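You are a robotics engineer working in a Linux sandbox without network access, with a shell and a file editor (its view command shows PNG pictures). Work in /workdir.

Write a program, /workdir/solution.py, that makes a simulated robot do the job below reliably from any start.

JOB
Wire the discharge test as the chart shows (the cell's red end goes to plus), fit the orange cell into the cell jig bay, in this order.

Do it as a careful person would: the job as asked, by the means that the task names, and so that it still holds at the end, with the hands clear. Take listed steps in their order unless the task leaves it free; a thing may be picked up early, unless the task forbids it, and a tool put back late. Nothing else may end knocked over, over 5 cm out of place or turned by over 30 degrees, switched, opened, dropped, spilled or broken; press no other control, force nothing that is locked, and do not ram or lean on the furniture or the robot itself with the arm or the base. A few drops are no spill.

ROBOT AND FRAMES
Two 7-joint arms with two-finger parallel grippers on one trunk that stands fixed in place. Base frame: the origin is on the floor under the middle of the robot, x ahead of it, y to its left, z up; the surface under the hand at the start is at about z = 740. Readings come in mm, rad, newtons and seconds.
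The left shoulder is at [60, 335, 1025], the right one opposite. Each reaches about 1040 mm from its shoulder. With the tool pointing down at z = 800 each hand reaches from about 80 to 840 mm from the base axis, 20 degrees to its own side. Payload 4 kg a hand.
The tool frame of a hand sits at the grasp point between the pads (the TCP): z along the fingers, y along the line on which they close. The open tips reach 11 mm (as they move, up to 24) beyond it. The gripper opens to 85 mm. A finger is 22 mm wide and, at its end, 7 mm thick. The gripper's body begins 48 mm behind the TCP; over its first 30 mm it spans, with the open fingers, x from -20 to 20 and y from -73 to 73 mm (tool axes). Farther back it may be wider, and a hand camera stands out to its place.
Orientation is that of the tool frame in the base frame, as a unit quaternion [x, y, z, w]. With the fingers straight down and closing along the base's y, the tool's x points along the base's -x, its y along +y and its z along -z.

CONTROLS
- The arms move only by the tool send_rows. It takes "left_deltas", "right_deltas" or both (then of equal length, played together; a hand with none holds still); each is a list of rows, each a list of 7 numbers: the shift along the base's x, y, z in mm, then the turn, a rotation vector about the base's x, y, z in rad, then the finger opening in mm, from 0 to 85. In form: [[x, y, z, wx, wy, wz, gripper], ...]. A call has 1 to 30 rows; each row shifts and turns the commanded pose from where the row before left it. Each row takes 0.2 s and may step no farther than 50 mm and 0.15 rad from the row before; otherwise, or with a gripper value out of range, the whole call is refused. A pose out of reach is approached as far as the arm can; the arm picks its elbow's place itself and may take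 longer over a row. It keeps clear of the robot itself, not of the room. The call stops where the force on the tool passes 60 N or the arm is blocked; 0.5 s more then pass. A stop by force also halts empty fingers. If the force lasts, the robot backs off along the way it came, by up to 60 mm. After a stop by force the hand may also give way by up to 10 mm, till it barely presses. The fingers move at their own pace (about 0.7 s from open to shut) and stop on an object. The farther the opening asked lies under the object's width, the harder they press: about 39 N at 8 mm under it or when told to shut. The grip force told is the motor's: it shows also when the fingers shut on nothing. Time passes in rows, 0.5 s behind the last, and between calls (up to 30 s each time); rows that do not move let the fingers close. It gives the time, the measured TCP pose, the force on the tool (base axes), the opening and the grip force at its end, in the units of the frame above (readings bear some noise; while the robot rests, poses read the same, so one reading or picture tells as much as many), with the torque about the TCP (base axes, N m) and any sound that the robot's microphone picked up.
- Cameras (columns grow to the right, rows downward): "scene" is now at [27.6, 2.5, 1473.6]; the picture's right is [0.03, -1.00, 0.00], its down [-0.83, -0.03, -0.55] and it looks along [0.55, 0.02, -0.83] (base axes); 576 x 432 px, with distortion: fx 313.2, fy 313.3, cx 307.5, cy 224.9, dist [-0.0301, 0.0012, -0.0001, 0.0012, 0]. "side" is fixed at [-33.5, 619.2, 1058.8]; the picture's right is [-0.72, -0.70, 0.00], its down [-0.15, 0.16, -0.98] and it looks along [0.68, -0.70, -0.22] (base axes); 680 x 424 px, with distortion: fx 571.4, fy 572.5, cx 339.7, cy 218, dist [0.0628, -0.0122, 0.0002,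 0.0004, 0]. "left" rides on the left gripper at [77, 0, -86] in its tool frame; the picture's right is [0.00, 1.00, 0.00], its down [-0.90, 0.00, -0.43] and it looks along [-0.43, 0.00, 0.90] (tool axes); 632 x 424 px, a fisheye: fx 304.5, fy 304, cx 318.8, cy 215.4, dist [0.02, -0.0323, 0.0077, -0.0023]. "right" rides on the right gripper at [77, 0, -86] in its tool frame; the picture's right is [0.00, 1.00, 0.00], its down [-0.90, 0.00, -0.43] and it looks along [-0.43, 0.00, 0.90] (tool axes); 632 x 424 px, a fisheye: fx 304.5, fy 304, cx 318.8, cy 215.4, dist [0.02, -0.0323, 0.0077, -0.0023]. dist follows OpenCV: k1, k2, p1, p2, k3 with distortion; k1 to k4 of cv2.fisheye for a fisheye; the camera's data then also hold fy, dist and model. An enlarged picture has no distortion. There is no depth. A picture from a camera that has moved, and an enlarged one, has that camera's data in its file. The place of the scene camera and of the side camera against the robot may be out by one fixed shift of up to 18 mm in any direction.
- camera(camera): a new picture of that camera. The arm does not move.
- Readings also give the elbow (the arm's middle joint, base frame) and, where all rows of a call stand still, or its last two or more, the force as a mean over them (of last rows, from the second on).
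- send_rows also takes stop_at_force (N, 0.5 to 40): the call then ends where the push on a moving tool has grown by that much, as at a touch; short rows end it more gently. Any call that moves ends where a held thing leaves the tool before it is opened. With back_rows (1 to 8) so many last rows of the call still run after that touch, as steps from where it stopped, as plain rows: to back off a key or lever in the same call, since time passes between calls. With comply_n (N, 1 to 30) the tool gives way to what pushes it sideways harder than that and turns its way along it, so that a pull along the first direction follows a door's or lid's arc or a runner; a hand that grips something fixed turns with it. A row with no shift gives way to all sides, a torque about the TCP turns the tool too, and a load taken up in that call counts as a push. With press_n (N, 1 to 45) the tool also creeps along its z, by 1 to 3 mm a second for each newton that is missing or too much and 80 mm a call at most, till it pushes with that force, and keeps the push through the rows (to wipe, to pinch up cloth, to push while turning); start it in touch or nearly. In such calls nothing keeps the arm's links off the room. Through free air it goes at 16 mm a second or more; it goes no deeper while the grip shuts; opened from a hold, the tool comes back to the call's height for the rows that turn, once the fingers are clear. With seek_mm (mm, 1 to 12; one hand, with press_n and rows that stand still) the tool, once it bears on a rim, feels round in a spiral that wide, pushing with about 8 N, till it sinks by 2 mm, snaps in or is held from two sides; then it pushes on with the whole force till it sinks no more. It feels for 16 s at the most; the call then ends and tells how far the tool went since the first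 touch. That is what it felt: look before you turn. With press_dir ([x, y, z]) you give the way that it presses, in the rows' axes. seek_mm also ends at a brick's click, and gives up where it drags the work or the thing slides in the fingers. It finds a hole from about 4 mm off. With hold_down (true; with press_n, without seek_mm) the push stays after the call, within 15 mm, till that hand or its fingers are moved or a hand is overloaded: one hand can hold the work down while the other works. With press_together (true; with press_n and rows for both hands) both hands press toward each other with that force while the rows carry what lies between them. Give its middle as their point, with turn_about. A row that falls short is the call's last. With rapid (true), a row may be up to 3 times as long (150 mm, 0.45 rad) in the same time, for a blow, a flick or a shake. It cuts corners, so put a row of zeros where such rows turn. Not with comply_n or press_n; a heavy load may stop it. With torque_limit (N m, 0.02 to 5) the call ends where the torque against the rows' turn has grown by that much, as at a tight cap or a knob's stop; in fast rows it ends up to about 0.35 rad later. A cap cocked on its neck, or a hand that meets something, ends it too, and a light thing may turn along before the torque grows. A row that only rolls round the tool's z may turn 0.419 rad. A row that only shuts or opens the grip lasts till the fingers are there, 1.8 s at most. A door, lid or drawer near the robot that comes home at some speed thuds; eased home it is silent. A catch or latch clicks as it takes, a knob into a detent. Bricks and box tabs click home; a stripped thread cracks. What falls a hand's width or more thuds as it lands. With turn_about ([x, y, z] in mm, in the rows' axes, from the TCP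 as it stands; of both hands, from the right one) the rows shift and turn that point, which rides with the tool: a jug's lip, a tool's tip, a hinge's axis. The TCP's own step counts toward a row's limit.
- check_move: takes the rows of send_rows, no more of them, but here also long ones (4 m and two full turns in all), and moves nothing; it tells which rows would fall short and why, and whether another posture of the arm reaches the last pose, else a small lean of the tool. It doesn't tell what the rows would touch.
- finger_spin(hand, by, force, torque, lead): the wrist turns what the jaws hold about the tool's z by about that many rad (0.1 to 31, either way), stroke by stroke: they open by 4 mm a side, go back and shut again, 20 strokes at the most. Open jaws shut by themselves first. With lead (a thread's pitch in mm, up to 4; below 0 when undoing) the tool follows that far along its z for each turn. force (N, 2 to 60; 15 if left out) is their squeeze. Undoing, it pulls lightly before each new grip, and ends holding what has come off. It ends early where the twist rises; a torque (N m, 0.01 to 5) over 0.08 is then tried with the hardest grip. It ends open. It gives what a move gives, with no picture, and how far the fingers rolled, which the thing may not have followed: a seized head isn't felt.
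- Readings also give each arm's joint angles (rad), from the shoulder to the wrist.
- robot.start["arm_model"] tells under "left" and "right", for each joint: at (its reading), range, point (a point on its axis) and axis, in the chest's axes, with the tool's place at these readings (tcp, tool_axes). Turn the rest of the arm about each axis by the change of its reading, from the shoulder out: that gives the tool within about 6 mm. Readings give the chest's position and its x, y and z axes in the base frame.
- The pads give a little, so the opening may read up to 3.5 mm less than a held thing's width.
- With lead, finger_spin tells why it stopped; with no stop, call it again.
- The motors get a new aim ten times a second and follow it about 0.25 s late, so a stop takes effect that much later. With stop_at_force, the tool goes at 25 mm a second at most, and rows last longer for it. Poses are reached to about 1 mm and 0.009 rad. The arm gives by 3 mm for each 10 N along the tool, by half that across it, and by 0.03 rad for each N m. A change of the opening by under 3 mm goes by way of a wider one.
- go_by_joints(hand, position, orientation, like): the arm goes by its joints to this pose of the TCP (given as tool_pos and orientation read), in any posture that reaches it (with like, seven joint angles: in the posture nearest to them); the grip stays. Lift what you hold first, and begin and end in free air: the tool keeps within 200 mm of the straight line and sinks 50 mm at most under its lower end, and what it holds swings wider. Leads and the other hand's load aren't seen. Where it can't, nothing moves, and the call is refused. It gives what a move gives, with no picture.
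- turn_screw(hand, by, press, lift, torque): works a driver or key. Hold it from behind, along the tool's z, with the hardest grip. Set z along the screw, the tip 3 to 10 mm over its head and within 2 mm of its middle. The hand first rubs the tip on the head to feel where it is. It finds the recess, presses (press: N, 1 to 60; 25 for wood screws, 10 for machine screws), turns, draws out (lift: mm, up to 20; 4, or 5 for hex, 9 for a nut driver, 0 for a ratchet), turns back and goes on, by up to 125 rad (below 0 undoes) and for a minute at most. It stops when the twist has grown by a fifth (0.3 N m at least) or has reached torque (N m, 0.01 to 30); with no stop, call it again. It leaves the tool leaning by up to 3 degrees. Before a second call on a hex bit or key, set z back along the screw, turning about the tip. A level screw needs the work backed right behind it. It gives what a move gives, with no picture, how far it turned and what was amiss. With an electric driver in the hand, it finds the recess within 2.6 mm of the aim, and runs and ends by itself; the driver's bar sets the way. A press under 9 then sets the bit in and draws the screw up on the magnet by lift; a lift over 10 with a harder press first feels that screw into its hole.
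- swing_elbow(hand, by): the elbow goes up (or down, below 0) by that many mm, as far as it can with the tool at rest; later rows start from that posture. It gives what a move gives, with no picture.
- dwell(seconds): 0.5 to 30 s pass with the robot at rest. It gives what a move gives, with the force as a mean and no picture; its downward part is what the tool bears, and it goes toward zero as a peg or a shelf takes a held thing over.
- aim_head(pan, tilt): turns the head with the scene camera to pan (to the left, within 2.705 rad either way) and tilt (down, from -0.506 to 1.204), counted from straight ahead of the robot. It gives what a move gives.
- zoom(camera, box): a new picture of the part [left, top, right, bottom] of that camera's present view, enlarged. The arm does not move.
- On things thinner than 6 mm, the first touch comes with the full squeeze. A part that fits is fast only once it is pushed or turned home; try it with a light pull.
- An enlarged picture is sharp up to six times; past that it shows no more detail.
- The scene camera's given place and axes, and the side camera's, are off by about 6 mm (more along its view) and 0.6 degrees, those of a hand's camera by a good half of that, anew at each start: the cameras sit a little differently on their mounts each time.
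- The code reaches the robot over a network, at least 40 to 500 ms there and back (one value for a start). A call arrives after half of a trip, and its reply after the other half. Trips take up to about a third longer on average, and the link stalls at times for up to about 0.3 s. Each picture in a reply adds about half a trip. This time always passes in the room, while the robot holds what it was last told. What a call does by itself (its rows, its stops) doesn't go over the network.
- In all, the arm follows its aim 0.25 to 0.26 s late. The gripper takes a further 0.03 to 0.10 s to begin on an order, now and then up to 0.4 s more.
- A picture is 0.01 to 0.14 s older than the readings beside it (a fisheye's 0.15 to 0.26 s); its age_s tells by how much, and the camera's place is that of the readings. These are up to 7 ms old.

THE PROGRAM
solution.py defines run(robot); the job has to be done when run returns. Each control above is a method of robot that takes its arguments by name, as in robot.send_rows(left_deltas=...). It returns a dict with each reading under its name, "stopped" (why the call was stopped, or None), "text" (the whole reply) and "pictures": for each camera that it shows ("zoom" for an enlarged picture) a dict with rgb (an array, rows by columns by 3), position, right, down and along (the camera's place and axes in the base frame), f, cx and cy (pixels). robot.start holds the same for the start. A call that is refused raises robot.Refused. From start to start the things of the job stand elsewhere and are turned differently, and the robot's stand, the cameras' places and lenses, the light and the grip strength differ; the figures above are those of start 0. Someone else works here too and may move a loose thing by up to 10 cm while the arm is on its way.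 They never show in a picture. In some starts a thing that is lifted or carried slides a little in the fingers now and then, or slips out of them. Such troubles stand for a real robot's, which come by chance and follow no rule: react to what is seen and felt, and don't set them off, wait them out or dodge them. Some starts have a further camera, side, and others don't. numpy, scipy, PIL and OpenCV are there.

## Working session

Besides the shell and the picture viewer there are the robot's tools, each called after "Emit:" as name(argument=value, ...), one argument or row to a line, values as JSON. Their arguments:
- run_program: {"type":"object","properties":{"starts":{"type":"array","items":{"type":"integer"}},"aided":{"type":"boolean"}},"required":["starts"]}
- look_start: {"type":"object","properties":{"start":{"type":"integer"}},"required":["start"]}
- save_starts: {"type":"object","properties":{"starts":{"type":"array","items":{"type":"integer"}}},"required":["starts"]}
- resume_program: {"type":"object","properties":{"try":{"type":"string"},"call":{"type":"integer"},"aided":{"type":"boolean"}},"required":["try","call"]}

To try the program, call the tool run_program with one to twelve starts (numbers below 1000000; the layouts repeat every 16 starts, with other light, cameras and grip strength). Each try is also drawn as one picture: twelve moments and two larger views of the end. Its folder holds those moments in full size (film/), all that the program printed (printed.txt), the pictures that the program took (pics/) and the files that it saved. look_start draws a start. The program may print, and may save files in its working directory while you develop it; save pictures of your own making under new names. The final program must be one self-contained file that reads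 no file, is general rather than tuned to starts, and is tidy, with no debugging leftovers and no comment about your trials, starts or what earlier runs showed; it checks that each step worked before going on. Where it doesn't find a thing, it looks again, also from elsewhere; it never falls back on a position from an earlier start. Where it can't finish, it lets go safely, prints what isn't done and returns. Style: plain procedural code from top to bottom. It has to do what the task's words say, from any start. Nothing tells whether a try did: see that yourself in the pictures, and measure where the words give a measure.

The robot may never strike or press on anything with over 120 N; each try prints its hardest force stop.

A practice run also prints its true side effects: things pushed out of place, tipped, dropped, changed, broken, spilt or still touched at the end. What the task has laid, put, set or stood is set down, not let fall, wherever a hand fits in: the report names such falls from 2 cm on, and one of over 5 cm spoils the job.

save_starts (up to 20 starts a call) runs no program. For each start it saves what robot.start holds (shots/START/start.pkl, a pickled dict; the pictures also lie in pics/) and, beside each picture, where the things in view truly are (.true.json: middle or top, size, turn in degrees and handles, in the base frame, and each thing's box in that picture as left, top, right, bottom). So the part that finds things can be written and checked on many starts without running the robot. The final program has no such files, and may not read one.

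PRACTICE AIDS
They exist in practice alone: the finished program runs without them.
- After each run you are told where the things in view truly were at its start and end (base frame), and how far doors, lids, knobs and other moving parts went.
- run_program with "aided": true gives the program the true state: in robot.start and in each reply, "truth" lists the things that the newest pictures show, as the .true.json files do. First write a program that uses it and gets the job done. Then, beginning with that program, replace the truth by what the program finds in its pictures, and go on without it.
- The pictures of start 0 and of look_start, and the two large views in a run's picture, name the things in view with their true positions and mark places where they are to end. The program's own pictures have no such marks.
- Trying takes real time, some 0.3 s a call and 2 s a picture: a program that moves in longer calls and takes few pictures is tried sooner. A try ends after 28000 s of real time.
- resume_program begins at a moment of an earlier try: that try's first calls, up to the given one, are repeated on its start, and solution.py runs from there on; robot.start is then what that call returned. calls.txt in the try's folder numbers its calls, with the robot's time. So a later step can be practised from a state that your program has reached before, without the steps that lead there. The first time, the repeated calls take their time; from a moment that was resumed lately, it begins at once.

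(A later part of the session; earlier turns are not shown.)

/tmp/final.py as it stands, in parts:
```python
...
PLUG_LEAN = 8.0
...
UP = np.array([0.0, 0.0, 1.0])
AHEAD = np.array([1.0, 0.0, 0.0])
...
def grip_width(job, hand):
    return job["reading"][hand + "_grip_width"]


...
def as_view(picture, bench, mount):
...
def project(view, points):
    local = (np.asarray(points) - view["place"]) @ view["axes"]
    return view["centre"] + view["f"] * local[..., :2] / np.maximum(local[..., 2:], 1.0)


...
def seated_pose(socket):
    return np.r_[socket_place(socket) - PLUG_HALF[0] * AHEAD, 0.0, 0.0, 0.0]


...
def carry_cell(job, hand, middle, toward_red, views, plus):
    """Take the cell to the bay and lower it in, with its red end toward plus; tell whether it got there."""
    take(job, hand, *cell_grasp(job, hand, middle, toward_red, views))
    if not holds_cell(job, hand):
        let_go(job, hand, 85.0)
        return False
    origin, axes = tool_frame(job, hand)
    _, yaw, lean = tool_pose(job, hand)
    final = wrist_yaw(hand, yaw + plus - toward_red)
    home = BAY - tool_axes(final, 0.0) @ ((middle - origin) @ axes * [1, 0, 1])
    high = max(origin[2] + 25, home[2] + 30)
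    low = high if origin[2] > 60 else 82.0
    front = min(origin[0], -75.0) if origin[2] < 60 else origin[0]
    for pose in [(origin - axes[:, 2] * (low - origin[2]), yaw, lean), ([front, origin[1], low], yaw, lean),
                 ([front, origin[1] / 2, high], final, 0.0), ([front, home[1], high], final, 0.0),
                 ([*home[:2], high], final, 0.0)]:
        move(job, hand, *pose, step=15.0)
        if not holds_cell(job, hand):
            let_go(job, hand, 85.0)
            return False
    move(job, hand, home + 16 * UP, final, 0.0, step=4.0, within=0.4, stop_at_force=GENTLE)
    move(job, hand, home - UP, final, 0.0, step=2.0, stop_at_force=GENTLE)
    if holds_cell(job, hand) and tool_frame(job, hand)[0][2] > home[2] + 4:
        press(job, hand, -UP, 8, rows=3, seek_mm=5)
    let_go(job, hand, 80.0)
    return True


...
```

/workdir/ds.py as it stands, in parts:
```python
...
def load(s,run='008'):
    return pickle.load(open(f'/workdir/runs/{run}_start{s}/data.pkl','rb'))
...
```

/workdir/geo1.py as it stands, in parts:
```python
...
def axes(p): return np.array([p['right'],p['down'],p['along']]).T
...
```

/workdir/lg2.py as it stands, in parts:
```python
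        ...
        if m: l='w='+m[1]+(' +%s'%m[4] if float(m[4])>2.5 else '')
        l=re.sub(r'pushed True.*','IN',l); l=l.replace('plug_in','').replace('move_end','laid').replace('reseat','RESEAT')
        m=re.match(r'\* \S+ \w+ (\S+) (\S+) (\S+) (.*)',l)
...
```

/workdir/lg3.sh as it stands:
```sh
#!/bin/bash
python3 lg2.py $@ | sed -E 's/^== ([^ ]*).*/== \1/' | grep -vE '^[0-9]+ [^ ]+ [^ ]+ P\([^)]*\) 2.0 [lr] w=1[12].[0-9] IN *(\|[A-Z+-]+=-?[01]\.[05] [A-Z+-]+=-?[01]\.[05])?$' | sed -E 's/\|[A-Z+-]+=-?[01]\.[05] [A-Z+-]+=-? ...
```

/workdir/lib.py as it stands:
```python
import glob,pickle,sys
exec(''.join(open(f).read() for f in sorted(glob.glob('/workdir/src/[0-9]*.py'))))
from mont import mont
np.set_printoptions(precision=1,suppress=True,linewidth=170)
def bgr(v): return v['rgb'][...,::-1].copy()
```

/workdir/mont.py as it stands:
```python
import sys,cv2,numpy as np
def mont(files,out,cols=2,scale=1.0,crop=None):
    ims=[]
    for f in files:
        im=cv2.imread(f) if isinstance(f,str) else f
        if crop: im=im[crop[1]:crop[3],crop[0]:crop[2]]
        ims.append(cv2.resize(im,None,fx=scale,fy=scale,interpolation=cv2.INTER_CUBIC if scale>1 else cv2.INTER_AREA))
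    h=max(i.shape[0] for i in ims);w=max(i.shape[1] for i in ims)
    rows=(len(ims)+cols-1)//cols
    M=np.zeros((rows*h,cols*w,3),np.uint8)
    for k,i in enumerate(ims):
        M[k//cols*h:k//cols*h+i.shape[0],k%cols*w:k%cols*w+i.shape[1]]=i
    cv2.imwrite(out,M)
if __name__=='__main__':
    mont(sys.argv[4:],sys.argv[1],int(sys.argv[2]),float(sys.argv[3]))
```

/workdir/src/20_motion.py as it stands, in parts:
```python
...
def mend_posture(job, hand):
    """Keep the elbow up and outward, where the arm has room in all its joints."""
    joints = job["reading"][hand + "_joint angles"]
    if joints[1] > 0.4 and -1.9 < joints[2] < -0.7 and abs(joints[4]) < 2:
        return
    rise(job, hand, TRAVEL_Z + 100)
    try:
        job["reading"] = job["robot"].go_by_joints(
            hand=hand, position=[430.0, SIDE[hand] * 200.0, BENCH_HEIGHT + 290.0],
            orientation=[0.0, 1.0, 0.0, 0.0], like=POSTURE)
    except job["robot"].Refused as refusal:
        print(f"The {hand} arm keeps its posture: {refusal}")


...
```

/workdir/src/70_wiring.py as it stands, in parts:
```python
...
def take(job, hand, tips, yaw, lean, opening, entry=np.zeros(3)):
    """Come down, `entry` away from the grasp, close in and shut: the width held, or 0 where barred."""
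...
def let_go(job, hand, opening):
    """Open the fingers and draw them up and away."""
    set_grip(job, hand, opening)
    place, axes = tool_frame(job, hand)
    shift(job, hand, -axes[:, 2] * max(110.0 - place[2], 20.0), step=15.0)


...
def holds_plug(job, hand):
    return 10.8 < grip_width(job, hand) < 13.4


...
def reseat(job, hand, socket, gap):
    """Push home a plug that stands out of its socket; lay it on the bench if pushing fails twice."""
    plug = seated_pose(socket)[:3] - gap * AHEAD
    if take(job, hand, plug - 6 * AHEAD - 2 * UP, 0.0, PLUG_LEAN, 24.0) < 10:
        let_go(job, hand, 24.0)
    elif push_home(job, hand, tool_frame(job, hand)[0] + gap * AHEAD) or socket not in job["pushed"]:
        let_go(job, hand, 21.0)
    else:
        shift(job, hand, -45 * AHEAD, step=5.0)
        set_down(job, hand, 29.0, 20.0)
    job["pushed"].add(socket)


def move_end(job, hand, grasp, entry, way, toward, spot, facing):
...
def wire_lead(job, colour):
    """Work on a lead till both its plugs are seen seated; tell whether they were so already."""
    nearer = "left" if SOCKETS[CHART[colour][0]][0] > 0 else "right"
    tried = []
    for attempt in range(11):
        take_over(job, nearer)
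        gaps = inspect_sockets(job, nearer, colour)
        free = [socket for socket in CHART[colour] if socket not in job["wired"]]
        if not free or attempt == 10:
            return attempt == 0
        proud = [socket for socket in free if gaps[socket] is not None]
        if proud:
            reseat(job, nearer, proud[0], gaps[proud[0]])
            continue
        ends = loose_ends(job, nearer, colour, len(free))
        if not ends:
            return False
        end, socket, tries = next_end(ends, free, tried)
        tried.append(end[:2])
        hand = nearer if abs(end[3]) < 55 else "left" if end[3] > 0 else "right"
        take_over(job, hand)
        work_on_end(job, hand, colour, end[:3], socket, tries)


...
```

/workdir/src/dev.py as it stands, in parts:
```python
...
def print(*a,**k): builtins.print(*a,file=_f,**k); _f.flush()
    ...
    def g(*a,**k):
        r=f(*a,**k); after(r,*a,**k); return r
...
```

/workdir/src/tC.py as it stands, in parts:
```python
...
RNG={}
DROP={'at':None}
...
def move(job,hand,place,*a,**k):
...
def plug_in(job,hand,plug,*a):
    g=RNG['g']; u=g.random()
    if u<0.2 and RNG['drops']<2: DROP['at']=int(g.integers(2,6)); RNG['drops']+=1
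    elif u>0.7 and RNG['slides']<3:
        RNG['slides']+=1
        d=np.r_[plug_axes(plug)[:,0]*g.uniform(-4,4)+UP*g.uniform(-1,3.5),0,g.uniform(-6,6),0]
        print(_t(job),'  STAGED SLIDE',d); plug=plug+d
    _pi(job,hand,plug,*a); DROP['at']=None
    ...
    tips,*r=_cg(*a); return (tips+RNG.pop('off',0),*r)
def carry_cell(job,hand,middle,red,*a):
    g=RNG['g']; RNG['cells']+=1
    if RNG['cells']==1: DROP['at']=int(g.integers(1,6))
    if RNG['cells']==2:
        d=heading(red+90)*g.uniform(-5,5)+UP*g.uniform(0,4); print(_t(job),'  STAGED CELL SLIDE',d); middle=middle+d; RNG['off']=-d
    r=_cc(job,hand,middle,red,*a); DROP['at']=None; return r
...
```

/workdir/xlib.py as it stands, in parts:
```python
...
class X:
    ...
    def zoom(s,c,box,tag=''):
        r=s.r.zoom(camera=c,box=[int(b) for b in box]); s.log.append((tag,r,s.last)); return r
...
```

```bash
cd /workdir; for s in 80 81 82 83 84 85 86 87 88 89 91; do echo "== $s"; sed -n '/ plus /,$p' runs/026_start$s/out.txt | grep -v "gaps" | sed 's/np.float64//g; s/array//g' | cut -c1-130; done
```

```text
== 80
 747.5 plus 90
 755.0 cell (([-59.5, 232.7,  12.5]), (160.90886688232422))
 768.2   took 69.8 [ -1.1  -2.7 -12.8]
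 769.8   STAGED DROP at [-54.9 244.9  81.9]
 776.4 carried False
 785.6 cell (([-54.5, 173.6,  12.5]), (-149.60737514495852))
 785.6   STAGED CELL SLIDE [ 2.4 -4.1  0.2]
 806.7   took 70.0 [  1.8  -4.9 -11.3]
      * 827.4 left [37.1 -0.7 97.8] ['stopped in row 3 (left hand): it sank and bears again, or is held from two sides; the comman
 829.5 carried True
 834.4 cell (([40.6, -1.2, 77.5]), (89.85706594586372))
 841.8 pressed True
 845.9 cell (([40.8, -0.9, 78. ]), (89.98180770874023))
== 81
 907.6 plus 90
 917.8 cell (([-24.2, 245.1,  12.5]), (-165.14831161499023))
 935.4   took 70.0 [  0.5   1.1 -13.7]
 946.0   STAGED DROP at [-75.2  -0.9 119.9]
      * 948.8 left [-75.4  -0.7 120.2] ['heard: thud']
 954.0 carried False
Stopping: the orange cell was not found
Not done: the cell is not fitted into the bay.
== 82
 789.2 plus 90
 797.1 cell (([-71.4, 236.7,  12.7]), (172.83765029907227))
 812.0   took 69.9 [  0.3   0.6 -13.3]
 814.6   STAGED DROP at [-75.3 236.8  81.5]
 821.3 carried False
 831.4 cell (([-56.1, 229. ,  14.7]), (154.69053840637207))
 831.4   STAGED CELL SLIDE [-0.7 -1.4  2.1]
 845.9   took 71.3 [ -3.3  -5.6 -11.1]
 865.3 carried True
 870.5 cell (([38.8,  0.6, 77.4]), (90.16546937823296))
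 878.1 pressed True
 883.3 cell (([40.6,  0.7, 77.6]), (90.25954565405846))
== 83
 760.0 plus 90
 767.0 cell (([-168.2,  247.3,   12.5]), (165.73704528808597))
 779.9   took 69.8 [ -0.1   1.7 -13.2]
 790.9   STAGED DROP at [ 42.9  -1.8 122.1]
 797.0 carried False
 809.2 cell (([-145.7,  -84.2,   12.5]), (177.58878111839294))
 809.2   STAGED CELL SLIDE [-0.1 -2.4  3.3]
 823.1   took 71.3 [  0.8   0.3 -12.3]
      * 849.4 left [39.9  1.1 93.4] ['stopped in row 3 (left hand): it sank and bears again, or is held from two sides; the comman
 851.4 carried True
 855.9 cell (([39.6,  1.4, 78. ]), (90.29518844187261))
 863.8 pressed True
 868.4 cell (([39.3,  0.8, 78. ]), (90.29864144325258))
== 84
1031.4 plus 90
1041.4 cell (([-96.9, 227.1,  12.5]), (-172.63174080848697))
1056.0   took 69.8 [ -0.1   0.3 -12.4]
1068.7   STAGED DROP at [ 40.    0.6 123.1]
1077.0 carried False
1090.9 cell None
1101.7 cell (([41.6, -0.7, 74.7]), (90.20679098367691))
1110.8 pressed True
1116.0 cell (([40.8, -0. , 77.6]), (90.0300315245986))
== 85
 921.4 plus 90
 929.3 cell (([-156.7,  217.4,   12.5]), (-168.9198241233826))
 944.8   took 70.2 [ -0.2  -0.1 -12.8]
 947.2   STAGED DROP at [-157.3  217.6   81.6]
 953.7 carried False
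 964.1 cell (([-156.9,  218.3,   12.5]), (-169.96160936355594))
 964.1   STAGED CELL SLIDE [-0.8  4.3  1.5]
 979.7   took 69.9 [  0.4   0.1 -13.2]
 999.0 carried True
1004.0 cell (([38.9, -0.1, 77.6]), (90.20693701505662))
1011.3 pressed True
1015.5 cell (([38.7,  0.1, 77.1]), (89.98571738600732))
== 86
 898.0 plus 90
 906.0 cell (([-181.7,  220.2,   12.8]), (-176.13750660419464))
 922.2   took 69.9 [ -0.8  -0.4 -13.1]
 930.6   STAGED DROP at [-182.1   -0.1  120.9]
      * 931.8 left [-181.9    0.1  121.1] ['heard: thud']
 937.4 carried False
 951.1 cell (([-181.9,   -1. ,   12.5]), (90.37624984979631))
 951.1   STAGED CELL SLIDE [-2.4 -0.   2.4]
 962.4   took 70.0 [ -0.6   0.4 -14.3]
 996.8 carried True
1002.0 cell (([39.9,  1.7, 78.3]), (90.06659514829516))
1009.8 pressed True
1014.0 cell (([39.9,  1.7, 78.1]), (90.02693246304989))
== 87
1023.7 plus 90
1030.6 cell (([-126.9,  233.3,   12.9]), (178.63194274902347))
1043.8   took 70.0 [ -0.   -0.1 -13. ]
1046.0   STAGED DROP at [-126.2  233.5   81.1]
1052.1 carried False
1061.2 cell (([-126.4,  234.4,   14.2]), (179.68035507202148))
1061.2   STAGED CELL SLIDE [-0.  -3.7  0.3]
1074.5   took 69.7 [  0.    0.7 -13.4]
      * 1098.9 left [40.3  0.8 93.6] ['stopped in row 3 (left hand): it sank and bears again, or is held from two sides; the comma
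1100.8 carried True
1105.3 cell (([38.4,  1.6, 78.9]), (89.80257031321526))
1112.4 pressed True
1116.1 cell (([38.1,  1.5, 78.4]), (89.87474110722543))
== 88
 906.9 plus 90
 915.5 cell (([-46.7, 223.7,  13.1]), (176.25374603271487))
 931.8   took 70.1 [ -0.8  -2.6 -11.3]
 934.8   STAGED DROP at [-75.2 226.5  82.1]
 942.0 carried False
 952.9 cell (([-67.6, 222.2,  18. ]), (-175.81132900714877))
 952.9   STAGED CELL SLIDE [-0.   0.6  1.6]
 969.9   took 70.6 [  0.1  -0.1 -12.9]
1007.5 carried True
1013.2 cell (([38.7,  0.5, 78.1]), (89.9419694840908))
1021.2 pressed True
1025.8 cell (([40.1,  0.7, 77.9]), (89.78240136429667))
== 89
 817.7 plus 90
 826.6 cell (([  2.2, 234.6,  12.5]), (-163.5735445022583))
 842.5   took 69.9 [  1.3  -1.3 -13.1]
 852.9   STAGED DROP at [-76.   -0.4 123. ]
      * 855.4 left [-75.8  -0.3 123.1] ['heard: thud']
 860.2 carried False
Stopping: the orange cell was not found
Not done: the cell is not fitted into the bay.
== 91
 834.3 plus 90
 843.1 cell (([-90.2, 236.5,  12.5]), (-159.3252763748169))
 860.9   took 69.9 [ -0.4   0.6 -13.4]
 870.4   STAGED DROP at [-89.9   1.7 119.8]
      * 872.8 left [-89.8   1.6 119.9] ['heard: thud, thud']
 877.6 carried False
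Stopping: the orange cell was not found
Not done: the cell is not fitted into the bay.
```

```bash
cd /workdir && for s in 80 81 82 83 84 85 86 87 88 89 91 92; do echo "== $s"; grep -h "STAGED SLIDE\|STAGED DROP\|pushed" runs/026_start$s/out.txt | sed -E 's/ +/ /g; s/STAGED SLIDE/S/; s/STAGED DROP at.*/D/; s/pushed True.*/ok/; s/pushed False/FAIL/' | cut -d' ' -f2- | sed -E 's/^[0-9.]+ //' | tr '\n' ';' | cut -c1-420; echo; done; ./lg3.sh 026_start92 | cut -c1-190 | tail -32
```

```text
== 80
ok;S [-0.4 -0.6 0.2 0. 4.4 0. ];FAIL [-6.4 0.2 3.2] 12.2;S [ 0.1 0.2 2.1 0. -2.1 0. ];ok;S [ 2.3 -1.1 -0.3 0. -0.2 0. ];ok;ok;ok;ok;ok;D;ok;ok;ok;D;

== 81
ok;ok;ok;S [ 1.8 -1.9 0.3 0. -0.2 0. ];ok;ok;ok;ok;ok;S [ 3.3 -0.6 -0.3 0. 3. 0. ];ok;D;ok;D;

== 82
S [-0.7 0.1 3.3 0. 1.8 0. ];ok;ok;ok;ok;D;ok;S [ 1.8 -0.4 3.2 0. 3.5 0. ];ok;ok;D;ok;ok;ok;D;

== 83
S [-3.1 -0.2 2.5 0. 1.4 0. ];ok;D;ok;S [ 1.7 -0.1 2.2 0. 2. 0. ];FAIL [-1.7 0.1 4.7] 11.8;ok;S [ 3.3 -1.9 1.4 0. 1.5 0. ];ok;ok;D;ok;ok;ok;ok;ok;D;

== 84
S [-1.3 0.1 1.6 0. 5.7 0. ];FAIL [-4.3 -0.8 3.8] 12.0;ok;D;S [ 1.3 -0.5 0.6 0. 3.2 0. ];ok;ok;D;S [-1.5 1.7 -0.9 0. -1.4 0. ];ok;ok;ok;ok;ok;ok;ok;ok;D;

== 85
D;ok;ok;D;ok;ok;ok;ok;S [ 0. -0. -0.7 0. 1.7 0. ];FAIL [-2.3 0.9 2.5] 12.2;ok;ok;ok;S [0.2 0.1 3.2 0. 3.2 0. ];FAIL [-4.2 0.1 5.4] 12.0;ok;D;

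== 86
ok;ok;ok;ok;ok;S [ 2.3 2.6 1. 0. -1.2 0. ];ok;S [-0.1 0. 0.5 0. 5.5 0. ];FAIL [-5.6 0.5 4.2] 12.2;D;D;S [ 0.6 -0.4 2.2 0. 5.3 0. ];FAIL [-4.7 0.1 5.6] 12.2;ok;ok;ok;ok;D;

== 87
ok;S [-1.1 -1.7 1.2 0. 3. 0. ];ok;D;S [-1.1 0.1 2.1 0. -4.9 0. ];FAIL [-15.2 5. 4.8] 12.4;S [-1.1 -0.1 2.2 0. 4.8 0. ];ok;ok;D;ok;ok;ok;ok;ok;ok;ok;D;

== 88
D;ok;S [ 3.2 -1. 2.8 0. 1.3 0. ];ok;ok;ok;S [-2.8 -0. 2.3 0. 2.7 0. ];ok;ok;ok;D;ok;S [-2.7 -1.6 -0.9 0. 2.7 0. ];FAIL [-5.2 0.6 3.2] 12.0;ok;ok;ok;D;

== 89
ok;D;ok;S [-0.8 -0. 2.7 0. 4. 0. ];ok;ok;D;ok;S [-1.4 0.6 -0.9 0. 0.5 0. ];ok;ok;ok;ok;S [-0.7 -0.9 -0.3 0. -2.2 0. ];ok;D;

== 91
D;ok;ok;D;ok;ok;S [-3.1 -1. 2.3 0. 3.3 0. ];ok;ok;ok;S [-2.8 2.3 -0.2 0. 2.9 0. ];ok;S [-3.4 0.2 -0.5 0. -0.7 0. ];ok;ok;D;

== 92
ok;S [1.7 3.3 3.5 0. 5.8 0. ];FAIL [-2.8 1.1 6.7] 12.1;D;ok;S [1.8 0.8 1.7 0. 0.1 0. ];ok;S [ 0.1 -0. 3. 0. -1.6 0. ];ok;ok;ok;ok;ok;ok;D;

801 OUT=0.5 L-=12.5 w=0.0 RESEAT |OUT=0.0 L-=12.0
837 OUT=0.5 L-=12.0 w=0.0 RESEAT 
854 OUT=0.0 L-=12.5 w=0.0 RESEAT 
870 OUT=0.0 L-=12.5 w=0.0 RESEAT 
887 OUT=0.0 L-=12.5 w=0.1 RESEAT 
902 OUT=0.0 L-=12.5 w=0.2 RESEAT 
917 OUT=0.0 L-=12.0 w=0.0 RESEAT 
932 OUT=0.0 L-=12.5 w=0.0 RESEAT 
949 OUT=0.0 L-=12.5 w=0.0 RESEAT 
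966 OUT=0.0 L-=12.5 w=0.0 RESEAT 
984 OUT=0.0 L-=12.5 w=0.0 RESEAT |OUT=0.5 L-=12.5
1020 OUT=0.5 L-=12.5 w=0.0 RESEAT 
1036 OUT=0.5 L-=12.0 w=0.3 RESEAT 
1051 OUT=0.5 L-=12.5 w=0.1 RESEAT 
1069 OUT=0.0 L-=12.5 w=0.0 RESEAT 
1084 OUT=0.0 L-=12.5 w=0.0 RESEAT 
1102 OUT=0.0 L-=12.5 w=0.0 RESEAT 
1120 OUT=0.0 L-=11.5 w=0.3 RESEAT 
1134 OUT=0.0 L-=12.5 w=0.0 RESEAT 
1152 OUT=0.5 L-=12.5 w=0.0 RESEAT 
1171 OUT=0.0 L-=12.0 w=0.0 RESEAT |OUT=0.0 L-=12.0
1205 OUT=0.0 L-=12.5 w=0.0 RESEAT 
1220 OUT=0.0 L-=12.0 w=0.0 RESEAT 
1238 OUT=0.5 L-=12.0 w=0.0 RESEAT 
1256 OUT=0.5 L-=12.5 w=0.0 RESEAT 
1270 OUT=0.5 L-=12.0 w=0.1 RESEAT 
1288 OUT=0.0 L-=12.5 w=0.0 RESEAT 
1305 OUT=0.5 L-=12.5 w=0.1 RESEAT 
1323 OUT=0.5 L-=12.0 w=0.0 RESEAT 
1340 OUT=0.0 L-=12.5 w=0.0 RESEAT 
1357 OUT=0.0 L-=12.5 w=0.1 RESEAT 
1374 OUT=0.5 L-=12.5 Stopping: not every plug could be seated Not done: the white lead is not seated in L-. Not done: the cell is not fitted into the bay.
```

```bash
cd /workdir && python3 - <<'E'
from lib import *
import json
tiles=[]
for s,o in [(80,[600,38,740]),(82,[600,38,740]),(83,[500,-12,740]),(84,[500,38,740])]:
    fs=[f for f in sorted(glob.glob(f'runs/026_start{s}/pics/*zoom.json')) if abs(json.load(open(f))['position'][1]-o[1]+55)<6 and json.load(open(f))['position'][0]>o[0]-12]
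    f=fs[-1]; d=json.load(open(f)); d['rgb']=cv2.imread(f[:-4]+'png')
    v=as_view(d,(np.array(o,float),np.eye(3)),np.zeros(6))
    x,y=np.meshgrid(np.arange(95,-10,-0.4),np.arange(80,-70,-0.4),indexing='ij')
    px=project(v,np.stack([x,y,0*x+70],-1)).astype(np.float32)
    t=cv2.remap(d['rgb'],px[...,0],px[...,1],cv2.INTER_CUBIC); cv2.putText(t,str(s),(5,20),0,0.7,(0,0,255),2); tiles.append(t)
cv2.imwrite('v/a.png',np.hstack(tiles))
E
```

```text
(no output)
```

View /workdir/v/a.png

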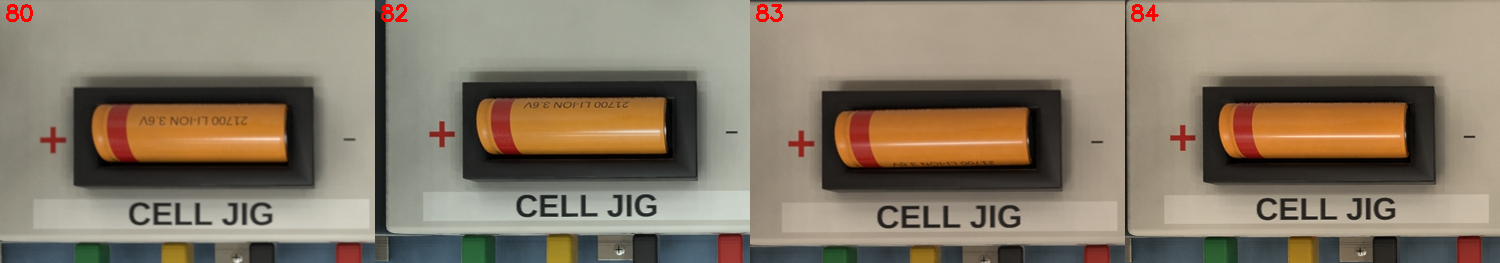

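```bash
cd /workdir && python3 - <<'E'
def rep(p,a,b):
    s=open(p).read(); assert s.count(a)==1,(p,a,s.count(a)); open(p,'w').write(s.replace(a,b))
rep('src/70_wiring.py','''    """Push home a plug that stands out of its socket; lay it on the bench if pushing fails twice."""
    plug = seated_pose(socket)[:3] - gap * AHEAD
    if take(job, hand, plug - 6 * AHEAD - 2 * UP, 0.0, PLUG_LEAN, 24.0) < 10:
        let_go(job, hand, 24.0)
    elif push_home''','''    """Push home a plug that stands out of its socket; lay it on the bench if pushing fails twice.

    From above, a plug on the bench under the socket looks much alike, so tell whether one was felt.
    """
    plug = seated_pose(socket)[:3] - gap * AHEAD
    take(job, hand, plug - 6 * AHEAD - 2 * UP, 0.0, PLUG_LEAN, 24.0)
    felt = grip_width(job, hand) > 6
    if not holds_plug(job, hand):
        let_go(job, hand, 24.0)
    elif push_home''')
rep('src/70_wiring.py','''    job["pushed"].add(socket)
''','''    job["pushed"].add(socket)
    return felt
''')
rep('src/70_wiring.py','''        proud = [socket for socket in free if gaps[socket] is not None]
        if proud:
            reseat(job, nearer, proud[0], gaps[proud[0]])
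            continue
''','''        if any(reseat(job, nearer, socket, gaps[socket]) for socket in free if gaps[socket] is not None):
            continue
''')
rep('src/80_cell.py','''    high = max(origin[2] + 25, home[2] + 30)
    low = high if origin[2] > 60 else 82.0
    front = min(origin[0], -75.0) if origin[2] < 60 else origin[0]
    for pose in [(origin - axes[:, 2] * (low - origin[2]), yaw, lean), ([front, origin[1], low], yaw, lean),
                 ([front, origin[1] / 2, high], final, 0.0), ([front, home[1], high], final, 0.0),
                 ([*home[:2], high], final, 0.0)]:
        move(job, hand, *pose, step=15.0)
''','''    route = cell_route(origin, axes[:, 2], home)
    for pose in [(place, yaw, lean) for place in route] + [(route[-1], final, 0.0)]:
        move(job, hand, *pose, step=15.0)
''')
rep('src/80_cell.py','''def carry_cell(job''','''def cell_route(origin, way, home):
    """From a grasp along `way` to above the bay: low over the leads, and round the voltmeter."""
    high = max(origin[2] + 25, home[2] + 26)
    low = high if origin[2] > 60 else max(origin[2] + 25, 70.0)
    lifted = origin + way * (low - origin[2]) / way[2]
    detour = [[min(lifted[0], -75.0), lifted[1], low], [-75.0, home[1], low], [-75.0, home[1], high]]
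    return [lifted, *(detour if low < high else []), [*home[:2], high]]


def carry_cell(job''')
s=open('src/tC.py').read()
s=s.replace("if RNG['cells']==1: DROP['at']=int(g.integers(1,6))","if RNG['cells']==1: DROP['at']=int(g.choice([3,3,3,4,4,5,6]))")
s=s.replace("if u<0.2 and RNG['drops']<2: DROP['at']=int(g.integers(2,6))","if u<0.3 and RNG['drops']<4: DROP['at']=int(g.choice([2,3,4,4,5,5]))")
s=s.replace("elif u>0.7 and RNG['slides']<3","elif u>0.85 and RNG['slides']<2")
open('src/tC.py','w').write(s)
E
cat src/[0-9]*.py > /tmp/final.py && python3 chk.py /tmp/final.py | grep -v "unused local"; ./mk.sh src/tC.py; python3 - <<'E'
from lib import *
print(cell_route(np.array([2.,235,20]),np.array([0,.2,-.98]),np.array([40.,0,86])))
print(cell_route(np.array([30.,5,90]),np.array([0,0,-1.]),np.array([40.,0,86])))
E
```

```text
unused globals set()
long lines []
[array([  2. , 224.8,  70. ]), [-75.0, np.float64(224.79591836734693), 70.0], [-75.0, np.float64(0.0), 70.0], [-75.0, np.float64(0.0), np.float64(112.0)], [np.float64(40.0), np.float64(0.0), np.float64(112.0)]]
[array([ 30.,   5., 115.]), [np.float64(40.0), np.float64(0.0), np.float64(115.0)]]
```

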